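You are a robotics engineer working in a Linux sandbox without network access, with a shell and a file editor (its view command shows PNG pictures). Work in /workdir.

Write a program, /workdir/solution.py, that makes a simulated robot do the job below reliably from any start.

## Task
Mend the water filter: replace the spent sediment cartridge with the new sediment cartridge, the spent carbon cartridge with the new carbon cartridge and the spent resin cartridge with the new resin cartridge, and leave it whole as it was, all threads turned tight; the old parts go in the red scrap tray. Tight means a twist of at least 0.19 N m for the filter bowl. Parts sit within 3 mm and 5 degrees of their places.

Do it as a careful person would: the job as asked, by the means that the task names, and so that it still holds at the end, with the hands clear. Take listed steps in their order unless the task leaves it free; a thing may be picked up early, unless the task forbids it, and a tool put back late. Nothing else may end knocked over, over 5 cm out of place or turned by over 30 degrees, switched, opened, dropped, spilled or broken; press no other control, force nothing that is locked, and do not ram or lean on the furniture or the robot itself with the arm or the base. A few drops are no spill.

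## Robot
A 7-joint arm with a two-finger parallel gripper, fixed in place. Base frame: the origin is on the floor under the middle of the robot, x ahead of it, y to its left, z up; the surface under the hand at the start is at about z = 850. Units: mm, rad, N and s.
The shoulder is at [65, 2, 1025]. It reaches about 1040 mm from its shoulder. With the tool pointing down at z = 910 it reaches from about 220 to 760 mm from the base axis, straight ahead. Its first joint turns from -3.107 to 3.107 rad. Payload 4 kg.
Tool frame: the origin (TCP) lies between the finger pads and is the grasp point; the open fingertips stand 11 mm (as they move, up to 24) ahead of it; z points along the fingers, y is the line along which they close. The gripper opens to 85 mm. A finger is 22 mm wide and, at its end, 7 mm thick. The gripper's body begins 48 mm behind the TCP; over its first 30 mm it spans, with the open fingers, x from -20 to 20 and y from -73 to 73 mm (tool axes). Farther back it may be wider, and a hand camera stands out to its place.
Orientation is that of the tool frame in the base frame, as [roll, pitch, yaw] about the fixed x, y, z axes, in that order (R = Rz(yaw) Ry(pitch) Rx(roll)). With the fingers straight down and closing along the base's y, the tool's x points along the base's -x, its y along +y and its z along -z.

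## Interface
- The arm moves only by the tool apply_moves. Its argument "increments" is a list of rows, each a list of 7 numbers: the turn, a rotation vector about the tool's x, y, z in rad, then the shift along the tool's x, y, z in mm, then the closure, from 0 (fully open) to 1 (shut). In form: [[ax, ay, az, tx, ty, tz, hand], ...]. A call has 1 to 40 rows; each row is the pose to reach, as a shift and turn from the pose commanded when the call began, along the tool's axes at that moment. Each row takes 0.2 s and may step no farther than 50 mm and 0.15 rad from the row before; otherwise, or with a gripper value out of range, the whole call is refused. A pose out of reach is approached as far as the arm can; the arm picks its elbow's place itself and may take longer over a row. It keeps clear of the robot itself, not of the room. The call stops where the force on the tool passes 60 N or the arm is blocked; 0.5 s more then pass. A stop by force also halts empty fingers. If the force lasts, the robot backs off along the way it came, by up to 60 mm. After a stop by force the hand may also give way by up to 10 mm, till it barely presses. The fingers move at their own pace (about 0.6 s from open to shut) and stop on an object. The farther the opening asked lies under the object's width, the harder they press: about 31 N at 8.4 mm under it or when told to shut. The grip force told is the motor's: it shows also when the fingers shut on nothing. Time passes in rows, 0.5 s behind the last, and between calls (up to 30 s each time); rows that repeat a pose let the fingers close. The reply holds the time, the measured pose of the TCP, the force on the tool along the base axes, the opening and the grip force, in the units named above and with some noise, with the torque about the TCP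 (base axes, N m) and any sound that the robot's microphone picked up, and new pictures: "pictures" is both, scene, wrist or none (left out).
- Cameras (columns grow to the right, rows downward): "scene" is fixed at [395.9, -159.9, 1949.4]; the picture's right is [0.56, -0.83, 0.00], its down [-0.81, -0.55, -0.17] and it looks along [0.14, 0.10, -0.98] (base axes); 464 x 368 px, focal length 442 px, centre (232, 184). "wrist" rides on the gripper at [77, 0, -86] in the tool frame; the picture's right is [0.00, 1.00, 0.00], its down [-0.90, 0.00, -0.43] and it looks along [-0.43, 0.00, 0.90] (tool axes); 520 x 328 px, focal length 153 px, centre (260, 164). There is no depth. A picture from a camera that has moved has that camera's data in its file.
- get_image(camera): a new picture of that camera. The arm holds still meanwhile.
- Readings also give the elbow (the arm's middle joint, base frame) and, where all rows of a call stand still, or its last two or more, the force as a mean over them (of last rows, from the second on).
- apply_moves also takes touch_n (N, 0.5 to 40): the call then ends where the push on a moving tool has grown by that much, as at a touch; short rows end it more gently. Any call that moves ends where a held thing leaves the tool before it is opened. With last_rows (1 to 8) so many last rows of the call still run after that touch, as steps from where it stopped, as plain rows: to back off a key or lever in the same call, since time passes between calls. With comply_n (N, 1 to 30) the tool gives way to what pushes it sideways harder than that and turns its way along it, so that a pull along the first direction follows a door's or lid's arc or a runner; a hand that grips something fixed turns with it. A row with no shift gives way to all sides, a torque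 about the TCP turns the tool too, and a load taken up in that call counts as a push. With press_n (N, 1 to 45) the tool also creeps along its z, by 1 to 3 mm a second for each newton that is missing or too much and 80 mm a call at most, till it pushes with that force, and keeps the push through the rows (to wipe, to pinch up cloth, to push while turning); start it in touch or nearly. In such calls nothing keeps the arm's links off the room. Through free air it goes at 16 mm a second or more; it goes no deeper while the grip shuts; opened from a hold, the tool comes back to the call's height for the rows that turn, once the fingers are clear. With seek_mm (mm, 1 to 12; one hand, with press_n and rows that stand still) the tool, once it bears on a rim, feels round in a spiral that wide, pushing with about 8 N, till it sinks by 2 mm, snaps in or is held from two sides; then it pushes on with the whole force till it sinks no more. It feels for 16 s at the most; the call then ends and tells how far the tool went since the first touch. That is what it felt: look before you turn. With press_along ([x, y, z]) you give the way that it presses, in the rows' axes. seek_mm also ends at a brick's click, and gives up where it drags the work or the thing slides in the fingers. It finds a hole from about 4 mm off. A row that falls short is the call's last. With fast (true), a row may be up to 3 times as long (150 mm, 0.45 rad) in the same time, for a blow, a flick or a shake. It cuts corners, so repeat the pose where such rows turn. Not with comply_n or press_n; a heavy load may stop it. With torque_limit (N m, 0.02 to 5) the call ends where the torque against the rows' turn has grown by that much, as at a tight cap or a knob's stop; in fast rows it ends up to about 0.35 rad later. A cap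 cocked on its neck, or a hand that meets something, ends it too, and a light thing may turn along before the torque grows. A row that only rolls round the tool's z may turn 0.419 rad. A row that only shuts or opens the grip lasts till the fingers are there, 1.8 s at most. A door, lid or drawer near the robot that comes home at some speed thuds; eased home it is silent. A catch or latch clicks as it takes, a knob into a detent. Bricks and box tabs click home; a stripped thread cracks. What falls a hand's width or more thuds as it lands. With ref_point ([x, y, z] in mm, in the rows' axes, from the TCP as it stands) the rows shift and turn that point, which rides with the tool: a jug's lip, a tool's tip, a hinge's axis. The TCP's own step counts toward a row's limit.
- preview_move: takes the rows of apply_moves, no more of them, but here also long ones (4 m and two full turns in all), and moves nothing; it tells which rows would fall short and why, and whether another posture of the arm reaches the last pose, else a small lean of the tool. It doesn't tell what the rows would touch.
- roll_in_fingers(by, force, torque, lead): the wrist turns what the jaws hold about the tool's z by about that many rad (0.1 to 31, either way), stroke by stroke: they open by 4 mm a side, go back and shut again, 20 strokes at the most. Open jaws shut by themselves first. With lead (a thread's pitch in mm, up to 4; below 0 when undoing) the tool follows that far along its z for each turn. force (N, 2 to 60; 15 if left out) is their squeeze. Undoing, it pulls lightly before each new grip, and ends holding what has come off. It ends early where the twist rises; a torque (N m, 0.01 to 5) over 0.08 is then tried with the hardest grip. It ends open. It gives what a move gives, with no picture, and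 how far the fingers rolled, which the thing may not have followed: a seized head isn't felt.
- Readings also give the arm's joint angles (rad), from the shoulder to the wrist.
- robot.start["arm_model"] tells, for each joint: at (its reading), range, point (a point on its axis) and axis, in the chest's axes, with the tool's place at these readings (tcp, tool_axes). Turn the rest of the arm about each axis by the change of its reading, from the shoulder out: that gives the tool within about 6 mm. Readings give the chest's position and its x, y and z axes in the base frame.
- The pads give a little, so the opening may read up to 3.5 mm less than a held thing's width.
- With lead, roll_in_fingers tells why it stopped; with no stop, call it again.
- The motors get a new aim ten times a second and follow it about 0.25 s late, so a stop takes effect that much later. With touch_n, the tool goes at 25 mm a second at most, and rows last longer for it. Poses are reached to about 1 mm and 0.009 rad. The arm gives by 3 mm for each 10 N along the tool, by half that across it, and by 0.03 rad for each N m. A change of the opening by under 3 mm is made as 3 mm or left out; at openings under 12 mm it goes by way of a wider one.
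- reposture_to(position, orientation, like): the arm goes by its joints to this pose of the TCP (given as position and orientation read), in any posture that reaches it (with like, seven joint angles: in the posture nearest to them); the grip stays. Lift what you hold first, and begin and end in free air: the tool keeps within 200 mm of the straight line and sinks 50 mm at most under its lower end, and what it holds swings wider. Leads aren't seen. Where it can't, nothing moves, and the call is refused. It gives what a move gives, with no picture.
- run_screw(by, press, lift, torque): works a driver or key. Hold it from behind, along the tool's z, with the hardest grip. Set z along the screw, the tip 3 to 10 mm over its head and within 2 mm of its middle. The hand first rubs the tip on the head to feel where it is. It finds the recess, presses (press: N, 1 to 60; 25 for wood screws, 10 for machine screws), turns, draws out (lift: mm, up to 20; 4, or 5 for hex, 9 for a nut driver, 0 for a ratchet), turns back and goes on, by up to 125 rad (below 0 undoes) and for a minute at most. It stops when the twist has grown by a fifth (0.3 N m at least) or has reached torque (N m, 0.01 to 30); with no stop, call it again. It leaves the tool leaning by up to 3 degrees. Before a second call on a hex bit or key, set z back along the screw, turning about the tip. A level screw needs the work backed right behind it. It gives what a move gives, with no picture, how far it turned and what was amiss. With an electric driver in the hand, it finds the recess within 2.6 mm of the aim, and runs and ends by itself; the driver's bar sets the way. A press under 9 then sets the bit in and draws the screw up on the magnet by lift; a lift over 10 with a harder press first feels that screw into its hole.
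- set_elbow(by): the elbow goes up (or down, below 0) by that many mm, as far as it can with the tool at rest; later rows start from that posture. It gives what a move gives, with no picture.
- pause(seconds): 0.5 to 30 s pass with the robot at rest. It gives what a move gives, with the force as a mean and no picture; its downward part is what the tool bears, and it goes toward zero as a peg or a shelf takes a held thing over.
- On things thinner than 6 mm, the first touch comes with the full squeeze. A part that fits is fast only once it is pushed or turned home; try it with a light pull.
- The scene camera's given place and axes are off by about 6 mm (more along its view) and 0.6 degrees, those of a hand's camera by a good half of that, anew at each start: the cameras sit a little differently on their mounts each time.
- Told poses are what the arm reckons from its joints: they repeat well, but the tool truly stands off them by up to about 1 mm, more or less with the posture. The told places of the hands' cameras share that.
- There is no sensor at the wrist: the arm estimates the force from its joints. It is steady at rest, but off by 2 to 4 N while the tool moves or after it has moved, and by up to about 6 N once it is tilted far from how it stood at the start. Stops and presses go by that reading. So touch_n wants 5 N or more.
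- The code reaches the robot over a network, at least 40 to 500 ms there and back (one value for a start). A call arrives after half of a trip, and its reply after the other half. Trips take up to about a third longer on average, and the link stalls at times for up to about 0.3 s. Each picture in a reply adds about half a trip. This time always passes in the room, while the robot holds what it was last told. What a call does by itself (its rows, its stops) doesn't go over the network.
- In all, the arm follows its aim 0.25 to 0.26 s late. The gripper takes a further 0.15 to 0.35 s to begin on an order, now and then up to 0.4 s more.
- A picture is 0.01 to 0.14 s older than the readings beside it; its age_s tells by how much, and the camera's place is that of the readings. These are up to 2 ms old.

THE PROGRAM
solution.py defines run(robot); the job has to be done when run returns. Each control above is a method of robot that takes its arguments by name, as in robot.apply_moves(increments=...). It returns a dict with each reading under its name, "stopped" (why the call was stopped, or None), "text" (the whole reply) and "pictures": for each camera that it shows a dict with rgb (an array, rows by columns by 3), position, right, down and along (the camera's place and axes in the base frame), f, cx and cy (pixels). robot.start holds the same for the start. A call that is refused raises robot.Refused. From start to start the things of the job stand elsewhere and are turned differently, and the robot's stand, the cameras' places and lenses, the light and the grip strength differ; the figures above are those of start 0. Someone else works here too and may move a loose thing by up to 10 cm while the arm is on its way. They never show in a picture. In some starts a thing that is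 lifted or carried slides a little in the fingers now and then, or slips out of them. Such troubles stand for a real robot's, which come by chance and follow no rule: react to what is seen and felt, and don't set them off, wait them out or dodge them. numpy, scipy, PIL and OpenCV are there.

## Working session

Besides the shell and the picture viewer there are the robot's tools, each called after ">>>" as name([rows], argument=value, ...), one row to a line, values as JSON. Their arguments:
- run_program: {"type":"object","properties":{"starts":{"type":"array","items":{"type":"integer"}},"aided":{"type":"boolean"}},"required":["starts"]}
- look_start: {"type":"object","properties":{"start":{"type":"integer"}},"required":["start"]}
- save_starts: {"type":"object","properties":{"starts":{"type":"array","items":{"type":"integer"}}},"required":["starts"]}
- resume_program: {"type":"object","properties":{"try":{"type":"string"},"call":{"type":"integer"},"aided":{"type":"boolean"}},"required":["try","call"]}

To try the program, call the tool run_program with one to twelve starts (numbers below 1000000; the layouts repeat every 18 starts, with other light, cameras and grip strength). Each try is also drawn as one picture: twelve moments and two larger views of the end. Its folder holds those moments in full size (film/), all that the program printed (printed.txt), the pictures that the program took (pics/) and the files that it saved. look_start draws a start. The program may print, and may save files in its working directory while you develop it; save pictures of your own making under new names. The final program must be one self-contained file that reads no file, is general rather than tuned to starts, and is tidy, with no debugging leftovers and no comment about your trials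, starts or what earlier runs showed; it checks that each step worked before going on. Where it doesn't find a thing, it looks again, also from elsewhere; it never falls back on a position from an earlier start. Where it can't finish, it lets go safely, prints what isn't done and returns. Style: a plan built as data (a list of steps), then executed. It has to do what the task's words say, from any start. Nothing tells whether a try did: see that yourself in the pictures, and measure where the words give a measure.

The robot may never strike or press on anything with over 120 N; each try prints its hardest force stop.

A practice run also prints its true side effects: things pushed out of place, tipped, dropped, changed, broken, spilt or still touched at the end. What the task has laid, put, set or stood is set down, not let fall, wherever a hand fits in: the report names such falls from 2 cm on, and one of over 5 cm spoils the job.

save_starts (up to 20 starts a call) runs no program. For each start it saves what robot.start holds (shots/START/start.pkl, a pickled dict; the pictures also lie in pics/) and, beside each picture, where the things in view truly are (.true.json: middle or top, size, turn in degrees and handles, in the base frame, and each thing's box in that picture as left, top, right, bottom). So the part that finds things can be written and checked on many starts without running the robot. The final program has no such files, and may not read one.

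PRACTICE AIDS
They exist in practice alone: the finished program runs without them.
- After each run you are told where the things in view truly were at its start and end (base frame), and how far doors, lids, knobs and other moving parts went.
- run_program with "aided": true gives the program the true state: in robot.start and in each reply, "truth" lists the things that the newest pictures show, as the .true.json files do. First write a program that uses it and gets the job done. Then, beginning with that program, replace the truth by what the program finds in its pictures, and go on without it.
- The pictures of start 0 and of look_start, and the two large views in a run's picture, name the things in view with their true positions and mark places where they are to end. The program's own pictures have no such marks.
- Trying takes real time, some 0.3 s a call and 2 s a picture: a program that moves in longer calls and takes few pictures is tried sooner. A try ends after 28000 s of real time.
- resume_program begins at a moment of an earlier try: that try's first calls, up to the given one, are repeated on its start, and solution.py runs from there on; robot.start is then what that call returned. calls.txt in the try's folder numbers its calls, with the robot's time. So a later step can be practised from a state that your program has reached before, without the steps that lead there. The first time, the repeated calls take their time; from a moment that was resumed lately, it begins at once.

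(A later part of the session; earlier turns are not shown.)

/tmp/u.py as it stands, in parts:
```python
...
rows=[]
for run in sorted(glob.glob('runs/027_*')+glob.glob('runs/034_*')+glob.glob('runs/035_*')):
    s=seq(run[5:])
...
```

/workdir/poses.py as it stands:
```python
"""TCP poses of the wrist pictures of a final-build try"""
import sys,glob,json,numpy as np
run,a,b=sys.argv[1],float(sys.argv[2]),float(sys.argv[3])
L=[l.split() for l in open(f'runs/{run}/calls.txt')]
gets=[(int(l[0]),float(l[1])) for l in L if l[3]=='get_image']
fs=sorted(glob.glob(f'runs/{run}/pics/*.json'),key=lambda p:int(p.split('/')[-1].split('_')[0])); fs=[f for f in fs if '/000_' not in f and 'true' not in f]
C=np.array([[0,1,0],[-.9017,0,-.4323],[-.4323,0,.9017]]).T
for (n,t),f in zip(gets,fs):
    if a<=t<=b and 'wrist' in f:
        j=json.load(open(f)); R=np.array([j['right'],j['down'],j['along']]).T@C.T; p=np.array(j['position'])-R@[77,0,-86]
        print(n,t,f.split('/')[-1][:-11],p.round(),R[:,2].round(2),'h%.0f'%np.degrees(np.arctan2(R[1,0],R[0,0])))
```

>>> run_program(starts=[212,213,214,215,216,217,228,246,264,282,300,318])

```text
start 212: the program ran to its end; ended at 1344 s after 597 calls; force stops 0; side effects: none; picture: runs/038_start212/film.png
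truly, at the start (base frame, mm): water filter base middle [514.0, 216.0, 876.0], turned -110.0 degrees; new sediment cartridge middle [671.0, 432.0, 896.0], turned -148.0 degrees; new carbon cartridge middle [488.0, 405.0, 896.0], turned 83.0 degrees; new resin cartridge middle [658.0, 638.0, 896.0], turned -150.0 degrees; steady bar middle [514.0, 216.0, 995.0], turned -110.0 degrees; filter bowl middle [542.0, 293.0, 943.0], turned -110.0 degrees; filter bowl middle [514.0, 216.0, 943.0], turned -110.0 degrees; filter bowl middle [487.0, 139.0, 943.0], turned -110.0 degrees; spent sediment cartridge middle [542.0, 293.0, 932.0], turned -110.0 degrees; spent carbon cartridge middle [514.0, 216.0, 932.0], turned -110.0 degrees; spent resin cartridge middle [487.0, 139.0, 932.0], turned -110.0 degrees; red scrap tray top [549.0, -59.0, 854.0], turned -87.0 degrees; empty shampoo bottle middle [385.0, 110.0, 907.0], turned -93.0 degrees; toilet roll middle [285.0, 290.0, 900.0], turned -77.0 degrees; red scrap tray middle [549.0, -59.0, 865.0], turned -87.0 degrees
truly, at the end (base frame, mm): water filter base middle [513.0, 216.0, 876.0], turned -110.0 degrees; new sediment cartridge middle [540.0, 293.0, 932.0], turned -137.0 degrees; new carbon cartridge middle [513.0, 216.0, 932.0], turned -74.0 degrees; new resin cartridge middle [485.0, 138.0, 932.0], turned 159.0 degrees; steady bar middle [513.0, 217.0, 995.0], turned -110.0 degrees; filter bowl middle [541.0, 293.0, 943.0], turned -152.0 degrees; filter bowl middle [513.0, 216.0, 943.0], turned -64.0 degrees; filter bowl middle [485.0, 139.0, 943.0], turned -58.0 degrees; spent sediment cartridge middle [525.0, 6.0, 900.0], turned -144.0 degrees; spent carbon cartridge middle [573.0, -124.0, 900.0], turned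 -103.0 degrees; spent resin cartridge middle [527.0, -59.0, 900.0], turned -134.0 degrees; red scrap tray top [549.0, -59.0, 854.0], turned -87.0 degrees; empty shampoo bottle middle [385.0, 110.0, 907.0], turned -93.0 degrees; toilet roll middle [285.0, 290.0, 900.0], turned -77.0 degrees; nail lamp start button middle [767.0, 199.0, 958.0], slid to -0.0 (shut 0.0, open 3.0); red scrap tray middle [549.0, -59.0, 865.0], turned -87.0 degrees
truly, parts that move: nail lamp start button slides from 0 (shut) to 3 (open) mm: -0 at the start, -0 to -0 on the way, -0 at the end; uv sanitizer lid turns from 0 (shut) to 105 (open) degrees: -0 at the start, -0 to -0 on the way, -0 at the end; battery tester button slides from 0 (shut) to 3 (open) mm: -0 at the start, -0 to -0 on the way, -0 at the end; uv sanitizer start button slides from 0 (shut) to 3 (open) mm: -0 at the start, -0 to -0 on the way, -0 at the end; toothbrush button slides from 0 (shut) to 3 (open) mm: -0 at the start, -0 to -0 on the way, -0 at the end
take the steady bar off: it slipped out of the fingers
take the steady bar off: the filter is not to be seen
The filter is mended.

start 213: the program ran to its end; ended at 1265 s after 542 calls; force stops 0; side effects: none; picture: runs/038_start213/film.png
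truly, at the start (base frame, mm): water filter base middle [583.0, -119.0, 876.0], turned -116.0 degrees; new sediment cartridge middle [485.0, 307.0, 896.0], turned 176.0 degrees; new carbon cartridge middle [596.0, 147.0, 901.0], turned -148.0 degrees; new resin cartridge middle [584.0, 216.0, 901.0], turned -175.0 degrees; steady bar middle [583.0, -119.0, 995.0], turned -116.0 degrees; filter bowl middle [619.0, -45.0, 943.0], turned -116.0 degrees; filter bowl middle [583.0, -119.0, 943.0], turned -116.0 degrees; filter bowl middle [547.0, -192.0, 943.0], turned -116.0 degrees; spent sediment cartridge middle [619.0, -45.0, 932.0], turned -116.0 degrees; spent resin cartridge middle [547.0, -192.0, 932.0], turned -116.0 degrees; red scrap tray top [584.0, -405.0, 854.0], turned -111.0 degrees; toilet roll middle [285.0, -60.0, 900.0], turned -77.0 degrees; guest soap middle [285.0, 140.0, 862.0], turned -88.0 degrees; amber shade middle [345.0, 260.0, 857.0], turned -89.0 degrees; new cartridge tray middle [579.0, 194.0, 854.0], turned -87.0 degrees; empty shampoo bottle middle [385.0, -240.0, 907.0], turned -93.0 degrees
truly, at the end (base frame, mm): water filter base middle [583.0, -119.0, 876.0], turned -117.0 degrees; new sediment cartridge middle [620.0, -46.0, 932.0], turned 112.0 degrees; new carbon cartridge middle [583.0, -119.0, 932.0], turned 115.0 degrees; new resin cartridge middle [545.0, -192.0, 932.0], turned 72.0 degrees; steady bar middle [582.0, -119.0, 995.0], turned -117.0 degrees; filter bowl middle [620.0, -45.0, 943.0], turned -26.0 degrees; filter bowl middle [583.0, -119.0, 943.0], turned -70.0 degrees; filter bowl middle [546.0, -192.0, 943.0], turned -71.0 degrees; spent sediment cartridge middle [585.0, -336.0, 900.0], turned -143.0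 degrees; spent carbon cartridge middle [539.0, -459.0, 900.0], turned -101.0 degrees; spent resin cartridge middle [562.0, -398.0, 900.0], turned -133.0 degrees; red scrap tray top [584.0, -405.0, 854.0], turned -111.0 degrees; empty shampoo bottle middle [385.0, -240.0, 907.0], turned -93.0 degrees; toilet roll middle [285.0, -60.0, 900.0], turned -77.0 degrees; nail lamp start button middle [767.0, -151.0, 958.0], slid to -0.0 (shut 0.0, open 3.0); guest soap middle [285.0, 140.0, 862.0], turned -88.0 degrees
truly, parts that move: nail lamp start button slides from 0 (shut) to 3 (open) mm: -0 at the start, -0 to -0 on the way, -0 at the end; uv sanitizer lid turns from 0 (shut) to 105 (open) degrees: -0 at the start, -0 to -0 on the way, -0 at the end; saturday lid of the weekly pill box turns from 0 (shut) to 120 (open) degrees: -0 at the start, -0 to -0 on the way, -0 at the end; friday lid of the weekly pill box turns from 0 (shut) to 120 (open) degrees: -0 at the start, -0 to -0 on the way, -0 at the end; thursday lid of the weekly pill box turns from 0 (shut) to 120 (open) degrees: -0 at the start, -0 to -0 on the way, -0 at the end; uv sanitizer start button slides from 0 (shut) to 3 (open) mm: -0 at the start, -0 to -0 on the way, -0 at the end; battery tester button slides from 0 (shut) to 3 (open) mm: -0 at the start, -0 to -0 on the way, -0 at the end
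The filter is mended.

start 214: the program ran to its end; ended at 1269 s after 547 calls; force stops 0; side effects: none; picture: runs/038_start214/film.png
truly, at the start (base frame, mm): water filter base middle [527.0, -46.0, 876.0], turned -109.0 degrees; new sediment cartridge middle [487.0, 301.0, 896.0], turned -178.0 degrees; new carbon cartridge middle [660.0, 264.0, 896.0], turned -95.0 degrees; new resin cartridge middle [490.0, 165.0, 896.0], turned -178.0 degrees; steady bar middle [527.0, -46.0, 995.0], turned -109.0 degrees; filter bowl middle [554.0, 32.0, 943.0], turned -109.0 degrees; filter bowl middle [527.0, -46.0, 943.0], turned -109.0 degrees; filter bowl middle [500.0, -123.0, 943.0], turned -109.0 degrees; spent sediment cartridge middle [554.0, 32.0, 932.0], turned -109.0 degrees; spent carbon cartridge middle [527.0, -46.0, 932.0], turned -109.0 degrees; spent resin cartridge middle [500.0, -123.0, 932.0], turned -109.0 degrees; red scrap tray top [578.0, -317.0, 854.0], turned -80.0 degrees; empty shampoo bottle middle [385.0, -140.0, 907.0], turned -93.0 degrees; toilet roll middle [285.0, 40.0, 900.0], turned -77.0 degrees; red scrap tray middle [578.0, -317.0, 865.0], turned -80.0 degrees; gold ring middle [542.0, -475.0, 857.0], turned 90.0 degrees
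truly, at the end (base frame, mm): water filter base middle [527.0, -46.0, 876.0], turned -109.0 degrees; steady bar middle [527.0, -45.0, 995.0], turned -109.0 degrees; filter bowl middle [554.0, 32.0, 943.0], turned -61.0 degrees; filter bowl middle [527.0, -46.0, 943.0], turned -63.0 degrees; filter bowl middle [499.0, -123.0, 943.0], turned -65.0 degrees; spent sediment cartridge middle [544.0, -256.0, 900.0], turned -141.0 degrees; spent carbon cartridge middle [612.0, -380.0, 900.0], turned -46.0 degrees; spent resin cartridge middle [586.0, -249.0, 900.0], turned -119.0 degrees; red scrap tray top [578.0, -317.0, 854.0], turned -80.0 degrees; empty shampoo bottle middle [385.0, -140.0, 907.0], turned -93.0 degrees; toilet roll middle [285.0, 40.0, 900.0], turned -77.0 degrees; nail lamp start button middle [767.0, -51.0, 958.0], slid to -0.0 (shut 0.0, open 3.0); red scrap tray middle [578.0, -317.0, 865.0], turned -80.0 degrees; nail lamp middle [800.0, -15.0, 903.0], turned -90.0 degrees
truly, parts that move: nail lamp start button slides from 0 (shut) to 3 (open) mm: -0 at the start, -0 to -0 on the way, -0 at the end; uv sanitizer lid turns from 0 (shut) to 105 (open) degrees: -0 at the start, -0 to -0 on the way, -0 at the end; uv sanitizer start button slides from 0 (shut) to 3 (open) mm: -0 at the start, -0 to -0 on the way, -0 at the end; saturday lid of the weekly pill box turns from 0 (shut) to 120 (open) degrees: -0 at the start, -0 to -0 on the way, -0 at the end; friday lid of the weekly pill box turns from 0 (shut) to 120 (open) degrees: -0 at the start, -0 to -0 on the way, -0 at the end; battery tester button slides from 0 (shut) to 3 (open) mm: -0 at the start, -0 to -0 on the way, -0 at the end
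The filter is mended.

start 215: the program ran to its end; ended at 1176 s after 540 calls; force stops 0; side effects: none; picture: runs/038_start215/film.png
truly, at the start (base frame, mm): water filter base middle [550.0, -104.0, 876.0], turned -88.0 degrees; new sediment cartridge middle [723.0, 109.0, 896.0], turned -77.0 degrees; new carbon cartridge middle [710.0, 326.0, 896.0], turned 26.0 degrees; new resin cartridge middle [718.0, 230.0, 896.0], turned -142.0 degrees; steady bar middle [550.0, -104.0, 995.0], turned -88.0 degrees; filter bowl middle [548.0, -22.0, 943.0], turned -88.0 degrees; filter bowl middle [550.0, -104.0, 943.0], turned -88.0 degrees; filter bowl middle [553.0, -186.0, 943.0], turned -88.0 degrees; spent sediment cartridge middle [548.0, -22.0, 932.0], turned -88.0 degrees; spent carbon cartridge middle [550.0, -104.0, 932.0], turned -88.0 degrees; spent resin cartridge middle [553.0, -186.0, 932.0], turned -88.0 degrees; red scrap tray top [625.0, -373.0, 854.0], turned -89.0 degrees; toilet roll middle [335.0, -10.0, 900.0], turned -77.0 degrees; guest soap middle [335.0, 190.0, 862.0], turned -88.0 degrees; empty shampoo bottle middle [435.0, -190.0, 907.0], turned -93.0 degrees; amber shade middle [395.0, 310.0, 857.0], turned -89.0 degrees
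truly, at the end (base frame, mm): water filter base middle [551.0, -104.0, 876.0], turned -89.0 degrees; new sediment cartridge middle [548.0, -21.0, 932.0], turned 52.0 degrees; new resin cartridge middle [553.0, -186.0, 932.0], turned 178.0 degrees; steady bar middle [551.0, -104.0, 995.0], turned -89.0 degrees; filter bowl middle [549.0, -22.0, 943.0], turned -44.0 degrees; filter bowl middle [551.0, -104.0, 943.0], turned -41.0 degrees; filter bowl middle [553.0, -185.0, 943.0], turned -41.0 degrees; spent sediment cartridge middle [599.0, -307.0, 900.0], turned -116.0 degrees; spent carbon cartridge middle [645.0, -307.0, 900.0], turned -104.0 degrees; spent resin cartridge middle [601.0, -374.0, 900.0], turned -108.0 degrees; red scrap tray top [625.0, -373.0, 854.0], turned -89.0 degrees; empty shampoo bottle middle [435.0, -190.0, 907.0], turned -93.0 degrees; toilet roll middle [335.0, -10.0, 900.0], turned -77.0 degrees; nail lamp start button middle [817.0, -101.0, 958.0], slid to -0.0 (shut 0.0, open 3.0); guest soap middle [335.0, 190.0, 862.0], turned -88.0 degrees
truly, parts that move: nail lamp start button slides from 0 (shut) to 3 (open) mm: -0 at the start, -0 to -0 on the way, -0 at the end; uv sanitizer lid turns from 0 (shut) to 105 (open) degrees: -0 at the start, -0 to -0 on the way, -0 at the end; uv sanitizer start button slides from 0 (shut) to 3 (open) mm: -0 at the start, -0 to -0 on the way, -0 at the end; battery tester button slides from 0 (shut) to 3 (open) mm: -0 at the start, -0 to -0 on the way, -0 at the end; toothbrush button slides from 0 (shut) to 3 (open) mm: -0 at the start, -0 to -0 on the way, -0 at the end
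The filter is mended.

start 216: the program ran to its end; ended at 1120 s after 562 calls; force stops 0; side effects: none; picture: runs/038_start216/film.png
truly, at the start (base frame, mm): water filter base middle [585.0, -44.0, 876.0], turned -90.0 degrees; new sediment cartridge middle [685.0, 203.0, 896.0], turned -127.0 degrees; new carbon cartridge middle [538.0, 329.0, 896.0], turned -125.0 degrees; new resin cartridge middle [719.0, 329.0, 896.0], turned -13.0 degrees; steady bar middle [585.0, -44.0, 995.0], turned -90.0 degrees; filter bowl middle [585.0, 38.0, 943.0], turned -90.0 degrees; filter bowl middle [585.0, -44.0, 943.0], turned -90.0 degrees; filter bowl middle [585.0, -126.0, 943.0], turned -90.0 degrees; spent sediment cartridge middle [585.0, 38.0, 932.0], turned -90.0 degrees; spent carbon cartridge middle [585.0, -44.0, 932.0], turned -90.0 degrees; spent resin cartridge middle [585.0, -126.0, 932.0], turned -90.0 degrees; red scrap tray top [605.0, -321.0, 854.0], turned -87.0 degrees; empty shampoo bottle middle [435.0, -140.0, 907.0], turned -93.0 degrees; toilet roll middle [335.0, 40.0, 900.0], turned -77.0 degrees
truly, at the end (base frame, mm): water filter base middle [585.0, -44.0, 876.0], turned -90.0 degrees; new sediment cartridge middle [585.0, 38.0, 932.0], turned -141.0 degrees; new carbon cartridge middle [585.0, -45.0, 932.0], turned -165.0 degrees; new resin cartridge middle [585.0, -126.0, 932.0], turned -8.0 degrees; steady bar middle [584.0, -44.0, 995.0], turned -90.0 degrees; filter bowl middle [585.0, 38.0, 943.0], turned -45.0 degrees; filter bowl middle [585.0, -44.0, 943.0], turned -42.0 degrees; filter bowl middle [585.0, -126.0, 943.0], turned 1.0 degrees; spent sediment cartridge middle [579.0, -258.0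, 900.0], turned -120.0 degrees; spent carbon cartridge middle [622.0, -254.0, 900.0], turned -109.0 degrees; spent resin cartridge middle [581.0, -323.0, 900.0], turned -108.0 degrees; red scrap tray top [605.0, -321.0, 854.0], turned -87.0 degrees; empty shampoo bottle middle [435.0, -140.0, 907.0], turned -93.0 degrees; toilet roll middle [335.0, 40.0, 900.0], turned -77.0 degrees; nail lamp start button middle [817.0, -51.0, 958.0], slid to -0.0 (shut 0.0, open 3.0); guest soap middle [335.0, 240.0, 862.0], turned -88.0 degrees
truly, parts that move: nail lamp start button slides from 0 (shut) to 3 (open) mm: -0 at the start, -0 to -0 on the way, -0 at the end; uv sanitizer start button slides from 0 (shut) to 3 (open) mm: -0 at the start, -0 to -0 on the way, -0 at the end; uv sanitizer lid turns from 0 (shut) to 105 (open) degrees: -0 at the start, -0 to -0 on the way, -0 at the end; battery tester button slides from 0 (shut) to 3 (open) mm: -0 at the start, -0 to -0 on the way, -0 at the end; saturday lid of the weekly pill box turns from 0 (shut) to 120 (open) degrees: -0 at the start, -0 to -0 on the way, -0 at the end; friday lid of the weekly pill box turns from 0 (shut) to 120 (open) degrees: -0 at the start, -0 to -0 on the way, -0 at the end; toothbrush button slides from 0 (shut) to 3 (open) mm: -0 at the start, -0 to -0 on the way, -0 at the end
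put the steady bar back: the steady bar is not where it was
The filter is mended.

start 217: the program ran to its end; ended at 1132 s after 542 calls; force stops 0; side effects: none; picture: runs/038_start217/film.png
truly, at the start (base frame, mm): water filter base middle [608.0, -132.0, 876.0], turned -80.0 degrees; new sediment cartridge middle [658.0, 71.0, 896.0], turned 55.0 degrees; new carbon cartridge middle [487.0, 180.0, 896.0], turned -141.0 degrees; new resin cartridge middle [666.0, 178.0, 896.0], turned -61.0 degrees; steady bar middle [608.0, -132.0, 995.0], turned -80.0 degrees; filter bowl middle [594.0, -51.0, 943.0], turned -80.0 degrees; filter bowl middle [608.0, -132.0, 943.0], turned -80.0 degrees; filter bowl middle [622.0, -213.0, 943.0], turned -80.0 degrees; spent sediment cartridge middle [594.0, -51.0, 932.0], turned -80.0 degrees; spent carbon cartridge middle [608.0, -132.0, 932.0], turned -80.0 degrees; spent resin cartridge middle [622.0, -213.0, 932.0], turned -80.0 degrees; red scrap tray top [606.0, -406.0, 854.0], turned -76.0 degrees; toilet roll middle [285.0, -60.0, 900.0], turned -77.0 degrees; empty shampoo bottle middle [385.0, -240.0, 907.0], turned -93.0 degrees; guest soap middle [285.0, 140.0, 862.0], turned -88.0 degrees
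truly, at the end (base frame, mm): water filter base middle [608.0, -132.0, 876.0], turned -81.0 degrees; new sediment cartridge middle [595.0, -51.0, 932.0], turned 41.0 degrees; new carbon cartridge middle [607.0, -132.0, 932.0], turned -155.0 degrees; new resin cartridge middle [622.0, -213.0, 932.0], turned -98.0 degrees; steady bar middle [607.0, -132.0, 995.0], turned -81.0 degrees; filter bowl middle [595.0, -51.0, 943.0], turned -34.0 degrees; filter bowl middle [608.0, -132.0, 943.0], turned -34.0 degrees; filter bowl middle [621.0, -213.0, 943.0], turned -33.0 degrees; spent sediment cartridge middle [567.0, -350.0, 900.0], turned -109.0 degrees; spent carbon cartridge middle [645.0, -461.0, 900.0], turned -128.0 degrees; spent resin cartridge middle [610.0, -335.0, 900.0], turned -68.0 degrees; red scrap tray top [606.0, -406.0, 854.0], turned -76.0 degrees; empty shampoo bottle middle [385.0, -240.0, 907.0], turned -93.0 degrees; toilet roll middle [285.0, -60.0, 900.0], turned -77.0 degrees; nail lamp start button middle [767.0, -151.0, 958.0], slid to -0.0 (shut 0.0, open 3.0); guest soap middle [285.0, 140.0, 862.0], turned -88.0 degrees
truly, parts that move: nail lamp start button slides from 0 (shut) to 3 (open) mm: -0 at the start, -0 to -0 on the way, -0 at the end; uv sanitizer lid turns from 0 (shut) to 105 (open) degrees: -0 at the start, -0 to -0 on the way, -0 at the end; uv sanitizer start button slides from 0 (shut) to 3 (open) mm: -0 at the start, -0 to -0 on the way, -0 at the end; battery tester button slides from 0 (shut) to 3 (open) mm: -0 at the start, -0 to -0 on the way, -0 at the end; saturday lid of the weekly pill box turns from 0 (shut) to 120 (open) degrees: -0 at the start, -0 to -0 on the way, -0 at the end
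The filter is mended.

start 228: the program ran to its end; ended at 1205 s after 557 calls; force stops 0; side effects: none; picture: runs/038_start228/film.png
truly, at the start (base frame, mm): water filter base middle [682.0, -50.0, 876.0], turned -130.0 degrees; new sediment cartridge middle [593.0, 203.0, 896.0], turned -36.0 degrees; new carbon cartridge middle [587.0, 323.0, 896.0], turned 63.0 degrees; new resin cartridge middle [765.0, 188.0, 896.0], turned 22.0 degrees; steady bar middle [682.0, -50.0, 995.0], turned -130.0 degrees; filter bowl middle [736.0, 13.0, 943.0], turned -130.0 degrees; filter bowl middle [682.0, -50.0, 943.0], turned -130.0 degrees; filter bowl middle [629.0, -112.0, 943.0], turned -130.0 degrees; spent sediment cartridge middle [736.0, 13.0, 932.0], turned -130.0 degrees; spent carbon cartridge middle [682.0, -50.0, 932.0], turned -130.0 degrees; spent resin cartridge middle [629.0, -112.0, 932.0], turned -130.0 degrees; red scrap tray top [675.0, -316.0, 854.0], turned -99.0 degrees; toilet roll middle [385.0, 40.0, 900.0], turned -77.0 degrees; guest soap middle [385.0, 240.0, 862.0], turned -88.0 degrees; amber shade middle [445.0, 360.0, 857.0], turned -89.0 degrees; empty shampoo bottle middle [485.0, -140.0, 907.0], turned -93.0 degrees
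truly, at the end (base frame, mm): water filter base middle [682.0, -49.0, 876.0], turned -131.0 degrees; new sediment cartridge middle [735.0, 13.0, 932.0], turned -33.0 degrees; new carbon cartridge middle [682.0, -49.0, 932.0], turned 49.0 degrees; new resin cartridge middle [628.0, -112.0, 932.0], turned -4.0 degrees; steady bar middle [682.0, -50.0, 995.0], turned -130.0 degrees; filter bowl middle [735.0, 13.0, 943.0], turned -62.0 degrees; filter bowl middle [682.0, -49.0, 943.0], turned -122.0 degrees; filter bowl middle [628.0, -111.0, 943.0], turned -85.0 degrees; spent sediment cartridge middle [662.0, -247.0, 900.0], turned -153.0 degrees; spent carbon cartridge middle [651.0, -313.0, 900.0], turned -153.0 degrees; spent resin cartridge middle [705.0, -254.0, 900.0], turned -141.0 degrees; red scrap tray top [675.0, -316.0, 854.0], turned -99.0 degrees; toilet roll middle [385.0, 40.0, 900.0], turned -77.0 degrees; empty shampoo bottle middle [485.0, -140.0, 907.0], turned -93.0 degrees; guest soap middle [385.0, 240.0, 862.0], turned -88.0 degrees
truly, parts that move: nail lamp start button slides from 0 (shut) to 3 (open) mm: -0 at the start, -0 to -0 on the way, -0 at the end; uv sanitizer lid turns from 0 (shut) to 105 (open) degrees: -0 at the start, -0 to -0 on the way, -0 at the end; uv sanitizer start button slides from 0 (shut) to 3 (open) mm: -0 at the start, -0 to -0 on the way, -0 at the end; saturday lid of the weekly pill box turns from 0 (shut) to 120 (open) degrees: -0 at the start, -0 to -0 on the way, -0 at the end; friday lid of the weekly pill box turns from 0 (shut) to 120 (open) degrees: -0 at the start, -0 to -0 on the way, -0 at the end; battery tester button slides from 0 (shut) to 3 (open) mm: -0 at the start, -0 to -0 on the way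, -0 at the end
The filter is mended.

start 246: the program ran to its end; ended at 1090 s after 565 calls; force stops 0; side effects: none; picture: runs/038_start246/film.png
truly, at the start (base frame, mm): water filter base middle [682.0, -50.0, 876.0], turned -130.0 degrees; new sediment cartridge middle [593.0, 203.0, 896.0], turned -36.0 degrees; new carbon cartridge middle [587.0, 323.0, 896.0], turned 63.0 degrees; new resin cartridge middle [765.0, 188.0, 896.0], turned 22.0 degrees; steady bar middle [682.0, -50.0, 995.0], turned -130.0 degrees; filter bowl middle [736.0, 13.0, 943.0], turned -130.0 degrees; filter bowl middle [682.0, -50.0, 943.0], turned -130.0 degrees; filter bowl middle [629.0, -112.0, 943.0], turned -130.0 degrees; spent sediment cartridge middle [736.0, 13.0, 932.0], turned -130.0 degrees; spent carbon cartridge middle [682.0, -50.0, 932.0], turned -130.0 degrees; spent resin cartridge middle [629.0, -112.0, 932.0], turned -130.0 degrees; red scrap tray top [675.0, -316.0, 854.0], turned -99.0 degrees; empty shampoo bottle middle [485.0, -140.0, 907.0], turned -93.0 degrees; toilet roll middle [385.0, 40.0, 900.0], turned -77.0 degrees; red scrap tray middle [675.0, -316.0, 865.0], turned -99.0 degrees
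truly, at the end (base frame, mm): water filter base middle [682.0, -49.0, 876.0], turned -130.0 degrees; new sediment cartridge middle [735.0, 13.0, 932.0], turned -33.0 degrees; new carbon cartridge middle [681.0, -49.0, 932.0], turned 50.0 degrees; new resin cartridge middle [628.0, -111.0, 932.0], turned 19.0 degrees; steady bar middle [681.0, -49.0, 995.0], turned -130.0 degrees; filter bowl middle [735.0, 14.0, 943.0], turned -82.0 degrees; filter bowl middle [682.0, -49.0, 943.0], turned -83.0 degrees; filter bowl middle [628.0, -111.0, 943.0], turned -85.0 degrees; spent sediment cartridge middle [660.0, -248.0, 900.0], turned -153.0 degrees; spent carbon cartridge middle [651.0, -313.0, 900.0], turned -153.0 degrees; spent resin cartridge middle [705.0, -255.0, 900.0], turned -141.0 degrees; red scrap tray top [675.0, -316.0, 854.0], turned -99.0 degrees; toilet roll middle [385.0, 40.0, 900.0], turned -77.0 degrees; empty shampoo bottle middle [485.0, -140.0, 907.0], turned -93.0 degrees; guest soap middle [385.0, 240.0, 862.0], turned -88.0 degrees
truly, parts that move: nail lamp start button slides from 0 (shut) to 3 (open) mm: -0 at the start, -0 to -0 on the way, -0 at the end; uv sanitizer start button slides from 0 (shut) to 3 (open) mm: -0 at the start, -0 to -0 on the way, -0 at the end; uv sanitizer lid turns from 0 (shut) to 105 (open) degrees: -0 at the start, -0 to -0 on the way, -0 at the end; saturday lid of the weekly pill box turns from 0 (shut) to 120 (open) degrees: -0 at the start, -0 to -0 on the way, -0 at the end; friday lid of the weekly pill box turns from 0 (shut) to 120 (open) degrees: -0 at the start, -0 to -0 on the way, -0 at the end; battery tester button slides from 0 (shut) to 3 (open) mm: -0 at the start, -0 to -0 on the way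, -0 at the end
The filter is mended.

start 264: the program ran to its end; ended at 1339 s after 599 calls; force stops 0; side effects: none; picture: runs/038_start264/film.png
truly, at the start (base frame, mm): water filter base middle [682.0, -50.0, 876.0], turned -130.0 degrees; new sediment cartridge middle [593.0, 203.0, 896.0], turned -36.0 degrees; new carbon cartridge middle [587.0, 323.0, 896.0], turned 63.0 degrees; new resin cartridge middle [765.0, 188.0, 896.0], turned 22.0 degrees; steady bar middle [682.0, -50.0, 995.0], turned -130.0 degrees; filter bowl middle [736.0, 13.0, 943.0], turned -130.0 degrees; filter bowl middle [682.0, -50.0, 943.0], turned -130.0 degrees; filter bowl middle [629.0, -112.0, 943.0], turned -130.0 degrees; spent sediment cartridge middle [736.0, 13.0, 932.0], turned -130.0 degrees; spent carbon cartridge middle [682.0, -50.0, 932.0], turned -130.0 degrees; spent resin cartridge middle [629.0, -112.0, 932.0], turned -130.0 degrees; red scrap tray top [675.0, -316.0, 854.0], turned -99.0 degrees; toilet roll middle [385.0, 40.0, 900.0], turned -77.0 degrees; empty shampoo bottle middle [485.0, -140.0, 907.0], turned -93.0 degrees; guest soap middle [385.0, 240.0, 862.0], turned -88.0 degrees
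truly, at the end (base frame, mm): water filter base middle [689.0, -50.0, 876.0], turned -145.0 degrees; new sediment cartridge middle [757.0, -3.0, 932.0], turned -47.0 degrees; new carbon cartridge middle [689.0, -50.0, 932.0], turned 39.0 degrees; new resin cartridge middle [622.0, -97.0, 932.0], turned -11.0 degrees; steady bar middle [504.0, 223.0, 858.0], turned -154.0 degrees; filter bowl middle [756.0, -3.0, 943.0], turned -99.0 degrees; filter bowl middle [689.0, -50.0, 943.0], turned -96.0 degrees; filter bowl middle [622.0, -97.0, 943.0], turned -99.0 degrees; spent sediment cartridge middle [666.0, -248.0, 900.0], turned -151.0 degrees; spent carbon cartridge middle [653.0, -311.0, 900.0], turned -157.0 degrees; spent resin cartridge middle [645.0, -378.0, 900.0], turned 157.0 degrees; red scrap tray top [675.0, -316.0, 854.0], turned -99.0 degrees; guest soap middle [385.0, 240.0, 862.0], turned -88.0 degrees; amber shade middle [445.0, 360.0, 857.0], turned -89.0 degrees; toilet roll middle [385.0, 40.0, 900.0], turned -77.0 degrees; new cartridge tray middle [670.0, 290.0, 854.0], turned -90.0 degrees
truly, parts that move: nail lamp start button slides from 0 (shut) to 3 (open) mm: -0 at the start, -0 to -0 on the way, -0 at the end; uv sanitizer lid turns from 0 (shut) to 105 (open) degrees: -0 at the start, -0 to -0 on the way, -0 at the end; uv sanitizer start button slides from 0 (shut) to 3 (open) mm: -0 at the start, -0 to -0 on the way, -0 at the end; saturday lid of the weekly pill box turns from 0 (shut) to 120 (open) degrees: -0 at the start, -0 to -0 on the way, -0 at the end; friday lid of the weekly pill box turns from 0 (shut) to 120 (open) degrees: -0 at the start, -0 to -0 on the way, -0 at the end; battery tester button slides from 0 (shut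) to 3 (open) mm: -0 at the start, -0 to -0 on the way, -0 at the end
put the steady bar back: the filter is not to be seen
put the steady bar back: the filter is not to be seen
put the steady bar back: the filter is not to be seen
put the steady bar back: the filter is not to be seen
put the steady bar back: the filter is not to be seen
put the steady bar back: the filter is not to be seen
put the steady bar back: the filter is not to be seen
put the steady bar back: the filter is not to be seen
put the steady bar back: the filter is not to be seen
put the steady bar back: the filter is not to be seen
put the steady bar back: the filter is not to be seen
put the steady bar back: the filter is not to be seen
Not done: put the steady bar back; take the hand clear

start 282: the program ran to its end; ended at 1153 s after 563 calls; force stops 0; side effects: none; picture: runs/038_start282/film.png
truly, at the start (base frame, mm): water filter base middle [682.0, -50.0, 876.0], turned -130.0 degrees; new sediment cartridge middle [593.0, 203.0, 896.0], turned -36.0 degrees; new carbon cartridge middle [587.0, 323.0, 896.0], turned 63.0 degrees; new resin cartridge middle [765.0, 188.0, 896.0], turned 22.0 degrees; steady bar middle [682.0, -50.0, 995.0], turned -130.0 degrees; filter bowl middle [736.0, 13.0, 943.0], turned -130.0 degrees; filter bowl middle [682.0, -50.0, 943.0], turned -130.0 degrees; filter bowl middle [629.0, -112.0, 943.0], turned -130.0 degrees; spent sediment cartridge middle [736.0, 13.0, 932.0], turned -130.0 degrees; spent carbon cartridge middle [682.0, -50.0, 932.0], turned -130.0 degrees; spent resin cartridge middle [629.0, -112.0, 932.0], turned -130.0 degrees; red scrap tray top [675.0, -316.0, 854.0], turned -99.0 degrees; empty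 shampoo bottle middle [485.0, -140.0, 907.0], turned -93.0 degrees; toilet roll middle [385.0, 40.0, 900.0], turned -77.0 degrees; red scrap tray middle [675.0, -316.0, 865.0], turned -99.0 degrees
truly, at the end (base frame, mm): water filter base middle [682.0, -48.0, 876.0], turned -130.0 degrees; new sediment cartridge middle [735.0, 15.0, 932.0], turned -33.0 degrees; new carbon cartridge middle [682.0, -48.0, 932.0], turned 28.0 degrees; new resin cartridge middle [629.0, -111.0, 932.0], turned 19.0 degrees; steady bar middle [682.0, -48.0, 995.0], turned -130.0 degrees; filter bowl middle [735.0, 14.0, 943.0], turned -60.0 degrees; filter bowl middle [682.0, -48.0, 943.0], turned -83.0 degrees; filter bowl middle [629.0, -111.0, 943.0], turned -85.0 degrees; spent sediment cartridge middle [662.0, -247.0, 900.0], turned -153.0 degrees; spent carbon cartridge middle [652.0, -313.0, 900.0], turned -153.0 degrees; spent resin cartridge middle [705.0, -255.0, 900.0], turned -140.0 degrees; red scrap tray top [675.0, -316.0, 854.0], turned -99.0 degrees; toilet roll middle [385.0, 40.0, 900.0], turned -77.0 degrees; empty shampoo bottle middle [485.0, -140.0, 907.0], turned -93.0 degrees; guest soap middle [385.0, 240.0, 862.0], turned -88.0 degrees
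truly, parts that move: nail lamp start button slides from 0 (shut) to 3 (open) mm: -0 at the start, -0 to -0 on the way, -0 at the end; uv sanitizer lid turns from 0 (shut) to 105 (open) degrees: -0 at the start, -0 to -0 on the way, -0 at the end; uv sanitizer start button slides from 0 (shut) to 3 (open) mm: -0 at the start, -0 to -0 on the way, -0 at the end; saturday lid of the weekly pill box turns from 0 (shut) to 120 (open) degrees: -0 at the start, -0 to -0 on the way, -0 at the end; friday lid of the weekly pill box turns from 0 (shut) to 120 (open) degrees: -0 at the start, -0 to -0 on the way, -0 at the end; battery tester button slides from 0 (shut) to 3 (open) mm: -0 at the start, -0 to -0 on the way, -0 at the end
The filter is mended.

start 300: the program ran to its end; ended at 1274 s after 599 calls; force stops 0; side effects: none; picture: runs/038_start300/film.png
truly, at the start (base frame, mm): water filter base middle [682.0, -50.0, 876.0], turned -130.0 degrees; new sediment cartridge middle [593.0, 203.0, 896.0], turned -36.0 degrees; new carbon cartridge middle [587.0, 323.0, 896.0], turned 63.0 degrees; new resin cartridge middle [765.0, 188.0, 896.0], turned 22.0 degrees; steady bar middle [682.0, -50.0, 995.0], turned -130.0 degrees; filter bowl middle [736.0, 13.0, 943.0], turned -130.0 degrees; filter bowl middle [682.0, -50.0, 943.0], turned -130.0 degrees; filter bowl middle [629.0, -112.0, 943.0], turned -130.0 degrees; spent sediment cartridge middle [736.0, 13.0, 932.0], turned -130.0 degrees; spent carbon cartridge middle [682.0, -50.0, 932.0], turned -130.0 degrees; spent resin cartridge middle [629.0, -112.0, 932.0], turned -130.0 degrees; red scrap tray top [675.0, -316.0, 854.0], turned -99.0 degrees; toilet roll middle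 [385.0, 40.0, 900.0], turned -77.0 degrees; empty shampoo bottle middle [485.0, -140.0, 907.0], turned -93.0 degrees; guest soap middle [385.0, 240.0, 862.0], turned -88.0 degrees
truly, at the end (base frame, mm): water filter base middle [681.0, -47.0, 876.0], turned -132.0 degrees; new sediment cartridge middle [735.0, 13.0, 932.0], turned -34.0 degrees; new carbon cartridge middle [680.0, -46.0, 932.0], turned 73.0 degrees; new resin cartridge middle [626.0, -108.0, 932.0], turned -4.0 degrees; steady bar middle [681.0, -47.0, 995.0], turned -132.0 degrees; filter bowl middle [736.0, 14.0, 943.0], turned -87.0 degrees; filter bowl middle [681.0, -47.0, 943.0], turned -110.0 degrees; filter bowl middle [626.0, -108.0, 943.0], turned -87.0 degrees; spent sediment cartridge middle [661.0, -249.0, 900.0], turned -154.0 degrees; spent carbon cartridge middle [652.0, -314.0, 900.0], turned -155.0 degrees; spent resin cartridge middle [705.0, -256.0, 900.0], turned -142.0 degrees; red scrap tray top [675.0, -316.0, 854.0], turned -99.0 degrees; toilet roll middle [385.0, 40.0, 900.0], turned -77.0 degrees; empty shampoo bottle middle [485.0, -140.0, 907.0], turned -93.0 degrees; guest soap middle [385.0, 240.0, 862.0], turned -88.0 degrees
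truly, parts that move: nail lamp start button slides from 0 (shut) to 3 (open) mm: -0 at the start, -0 to -0 on the way, -0 at the end; uv sanitizer start button slides from 0 (shut) to 3 (open) mm: -0 at the start, -0 to -0 on the way, -0 at the end; uv sanitizer lid turns from 0 (shut) to 105 (open) degrees: -0 at the start, -0 to -0 on the way, -0 at the end; saturday lid of the weekly pill box turns from 0 (shut) to 120 (open) degrees: -0 at the start, -0 to -0 on the way, -0 at the end; friday lid of the weekly pill box turns from 0 (shut) to 120 (open) degrees: -0 at the start, -0 to -0 on the way, -0 at the end; battery tester button slides from 0 (shut) to 3 (open) mm: -0 at the start, -0 to -0 on the way, -0 at the end
unscrew the sediment bowl and stand it aside: it slipped out of the fingers
The filter is mended.

start 318: the program ran to its end; ended at 2529 s after 1205 calls; force stops 0; side effects: wfilter scrap was pushed out of place; picture: runs/038_start318/film.png
truly, at the start (base frame, mm): water filter base middle [682.0, -50.0, 876.0], turned -130.0 degrees; new sediment cartridge middle [593.0, 203.0, 896.0], turned -36.0 degrees; new carbon cartridge middle [587.0, 323.0, 896.0], turned 63.0 degrees; new resin cartridge middle [765.0, 188.0, 896.0], turned 22.0 degrees; steady bar middle [682.0, -50.0, 995.0], turned -130.0 degrees; filter bowl middle [736.0, 13.0, 943.0], turned -130.0 degrees; filter bowl middle [682.0, -50.0, 943.0], turned -130.0 degrees; filter bowl middle [629.0, -112.0, 943.0], turned -130.0 degrees; spent sediment cartridge middle [736.0, 13.0, 932.0], turned -130.0 degrees; spent carbon cartridge middle [682.0, -50.0, 932.0], turned -130.0 degrees; spent resin cartridge middle [629.0, -112.0, 932.0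], turned -130.0 degrees; red scrap tray top [675.0, -316.0, 854.0], turned -99.0 degrees; empty shampoo bottle middle [485.0, -140.0, 907.0], turned -93.0 degrees; toilet roll middle [385.0, 40.0, 900.0], turned -77.0 degrees
truly, at the end (base frame, mm): water filter base middle [681.0, -50.0, 876.0], turned -131.0 degrees; new sediment cartridge middle [734.0, 12.0, 932.0], turned -33.0 degrees; new carbon cartridge middle [681.0, -50.0, 932.0], turned 51.0 degrees; new resin cartridge middle [628.0, -111.0, 932.0], turned -4.0 degrees; steady bar middle [681.0, -50.0, 995.0], turned -131.0 degrees; filter bowl middle [735.0, 12.0, 943.0], turned -109.0 degrees; filter bowl middle [681.0, -50.0, 943.0], turned -38.0 degrees; filter bowl middle [628.0, -112.0, 943.0], turned -109.0 degrees; spent sediment cartridge middle [688.0, -198.0, 900.0], turned -132.0 degrees; spent carbon cartridge middle [720.0, -334.0, 900.0], turned -136.0 degrees; spent resin cartridge middle [709.0, -298.0, 900.0], turned -129.0 degrees; red scrap tray top [725.0, -258.0, 854.0], turned -76.0 degrees; toilet roll middle [384.0, 40.0, 900.0], turned -77.0 degrees; empty shampoo bottle middle [485.0, -140.0, 907.0], turned -93.0 degrees; guest soap middle [385.0, 240.0, 862.0], turned -88.0 degrees
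truly, parts that move: nail lamp start button slides from 0 (shut) to 3 (open) mm: -0 at the start, -0 to -0 on the way, -0 at the end; uv sanitizer lid turns from 0 (shut) to 105 (open) degrees: -0 at the start, -0 to -0 on the way, -0 at the end; uv sanitizer start button slides from 0 (shut) to 3 (open) mm: -0 at the start, -0 to -0 on the way, -0 at the end; saturday lid of the weekly pill box turns from 0 (shut) to 120 (open) degrees: -0 at the start, -0 to -0 on the way, -0 at the end; friday lid of the weekly pill box turns from 0 (shut) to 120 (open) degrees: -0 at the start, -0 to -0 on the way, -0 at the end; battery tester button slides from 0 (shut) to 3 (open) mm: -0 at the start, -0 to -0 on the way, -0 at the end
calibrate the cameras: the steady bar is not to be seen
calibrate the cameras: the steady bar is not to be seen
take the steady bar off: the steady bar is not where it was
seat the new resin cartridge: the new resin cartridge is not where it was
seat the new resin cartridge: the new resin cartridge is not where it was
seat the new resin cartridge: the new resin cartridge is not where it was
seat the new resin cartridge: the new resin cartridge is not where it was
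seat the new resin cartridge: the new resin cartridge is not where it was
seat the new resin cartridge: the new resin cartridge is not where it was
seat the new resin cartridge: the new resin cartridge is not where it was
seat the new resin cartridge: the new resin cartridge is not where it was
seat the new resin cartridge: the new resin cartridge is not where it was
put the steady bar back: the steady bar is not where it was
put the steady bar back: the steady bar is not where it was
The filter is mended.
```

```bash
cd /workdir && cp solution.py final_038.py && rm -rf src_038 && cp -r src src_038 && python3 poses.py 038_start264 1130 1260 | cut -c1-90 | head -24; python3 /tmp/u.py | sed -n 6,8p; sed -i "s#glob.glob('runs/027_\*')+glob.glob('runs/034_\*')+glob.glob('runs/035_\*')#glob.glob('runs/038_*')#" /tmp/u.py; python3 /tmp/u.py | sed -n 6,14p
```

```text
519 1131.3 570 [ 623. -100.  985.] [ 0.01 -0.   -1.  ] h-10
520 1132.0 571 [ 623. -100.  985.] [ 0.01 -0.   -1.  ] h-10
524 1138.8 575 [ 622.  -99. 1070.] [ 0.01 -0.   -1.  ] h-10
526 1143.6 577 [ 622. -100. 1091.] [-0. -0. -1.] h76
528 1147.6 579 [ 622. -100. 1036.] [-0. -0. -1.] h76
531 1152.7 582 [621. -99. 985.] [ 0.  0. -1.] h76
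536 1235.3 588 [ 623.  -98. 1033.] [ 0.    0.01 -1.  ] h-55
538 1239.0 590 [ 459.  -28. 1179.] [ 0.25 -0.02 -0.97] h-4
542 1248.7 594 [ 492. -306.  950.] [ 0.  0. -1.] h49
544 1252.5 596 [ 492. -307.  895.] [ 0.  0. -1.] h49
547 1256.5 599 [ 492. -307.  876.] [ 0.  0. -1.] h50
549 1259.2 601 [ 492. -307.  876.] [ 0.  0. -1.] h50
11 035_start210 [-2.  -6.4 27.5] 41
11 034_start120 [ 0.3 -1.2 23.8] 40
12 034_start138 [ 1.5  3.8 24.3] 40
10 038_start264 [ 0.4 -0.8 15.2] 63
10 038_start282 [ 0.8 -0.9 14.3] 60
11 038_start300 [ 0.9 -0.4 17.5] 62
11 038_start228 [ 1.2 -1.3 16.5] 61
12 038_start318 [ 0.8 -1.1 23.4] 61
13 038_start246 [ 0.8 -0.6 17.2] 62
56 038_start282 [-1.3  0.7 25.5] 40
59 038_start246 [ 0.1  0.8 23.2] 40
59 038_start228 [ 0.4 -1.2 22.2] 40
```

View /workdir/runs/038_start264/film.png

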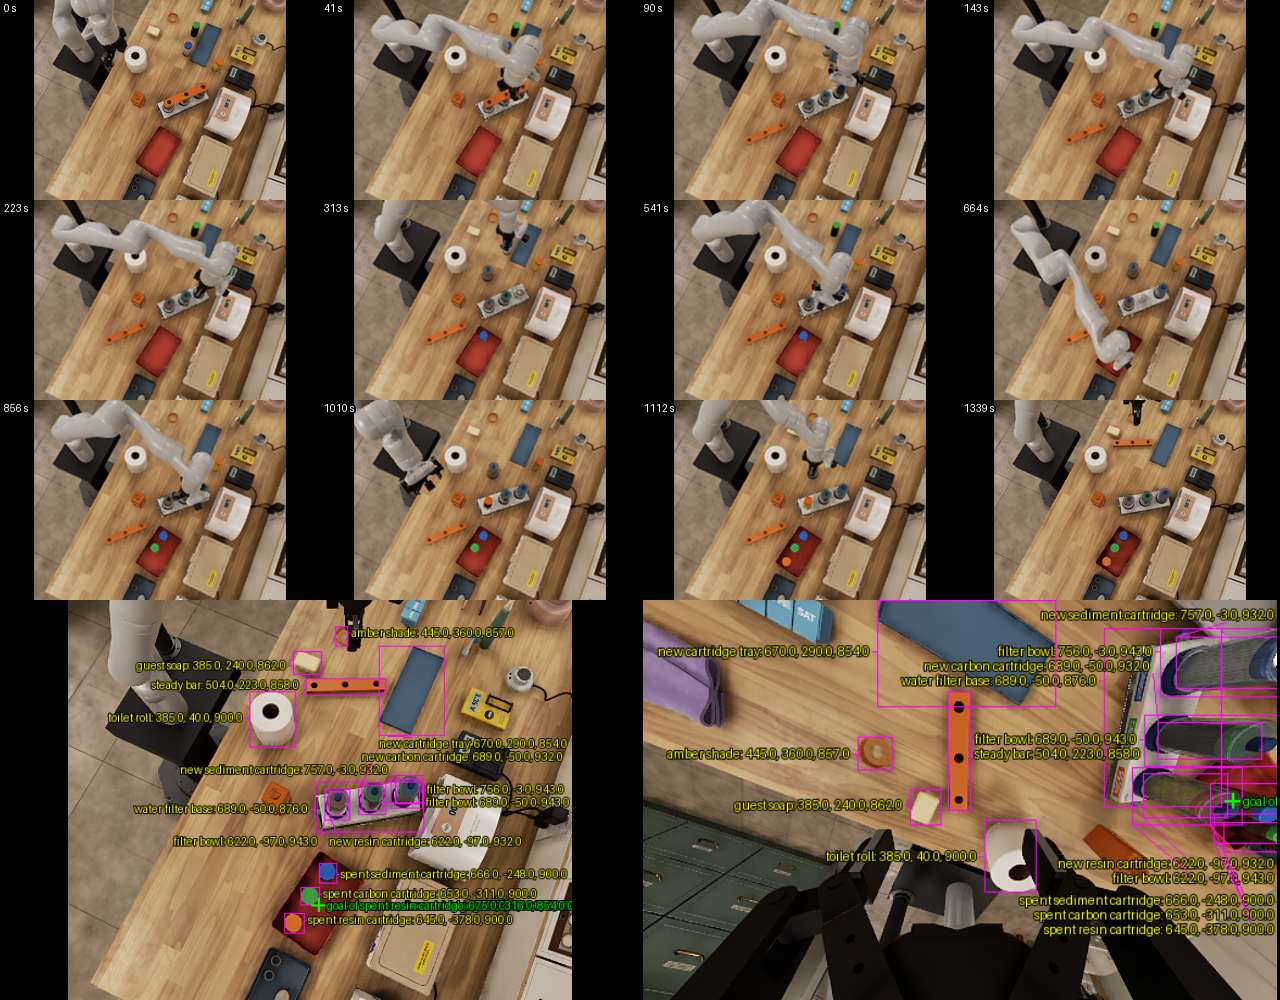

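```bash
cd /workdir && python3 poses.py 038_start264 1260 1290 | cut -c1-90 | head -5; python3 poses.py 038_start264 60 1130 | awk '{gsub(/[\[\]]/," "); if ($6<990 && $6>970 && $4>600) printf "%s:(%s,%s) ",$2,$4,$5}'; echo; python3 -c "
from PIL import Image
import glob
d='runs/038_start264/pics/'
wr=sorted(int(f.split('/')[-1].split('_')[0]) for f in glob.glob(d+'*_wrist.png'))
n=[n for n in wr if n>601][0]; print(n)
Image.open(d+'%03d_wrist.png'%n).convert('RGB').resize((1040,656),Image.LANCZOS).save('v/a.png')
"
```

```text
552 1266.5 604 [ 636.    4. 1039.] [ 0.   -0.01 -1.  ] h44
555 1270.8 607 [ 634.    4. 1042.] [ 0.01  0.   -1.  ] h44
558 1275.3 610 [ 635.    3. 1041.] [ 0.01  0.   -1.  ] h44
561 1279.7 613 [ 635.    3. 1041.] [ 0.01  0.   -1.  ] h44
564 1284.0 616 [ 635.    3. 1041.] [ 0.01  0.   -1.  ] h44
99.6:(735.,12.) 375.9:(737.,15.) 376.6:(737.,15.) 398.6:(735.,15.) 501.4:(681.,-45.) 754.8:(683.,-45.) 755.4:(683.,-45.) 775.8:(682.,-44.) 880.5:(622.,-99.) 1024.3:(622.,-101.) 1027.2:(622.,-101.) 1062.4:(765.,187.) 1088.4:(622.,-100.) 1089.1:(622.,-100.) 
604
```

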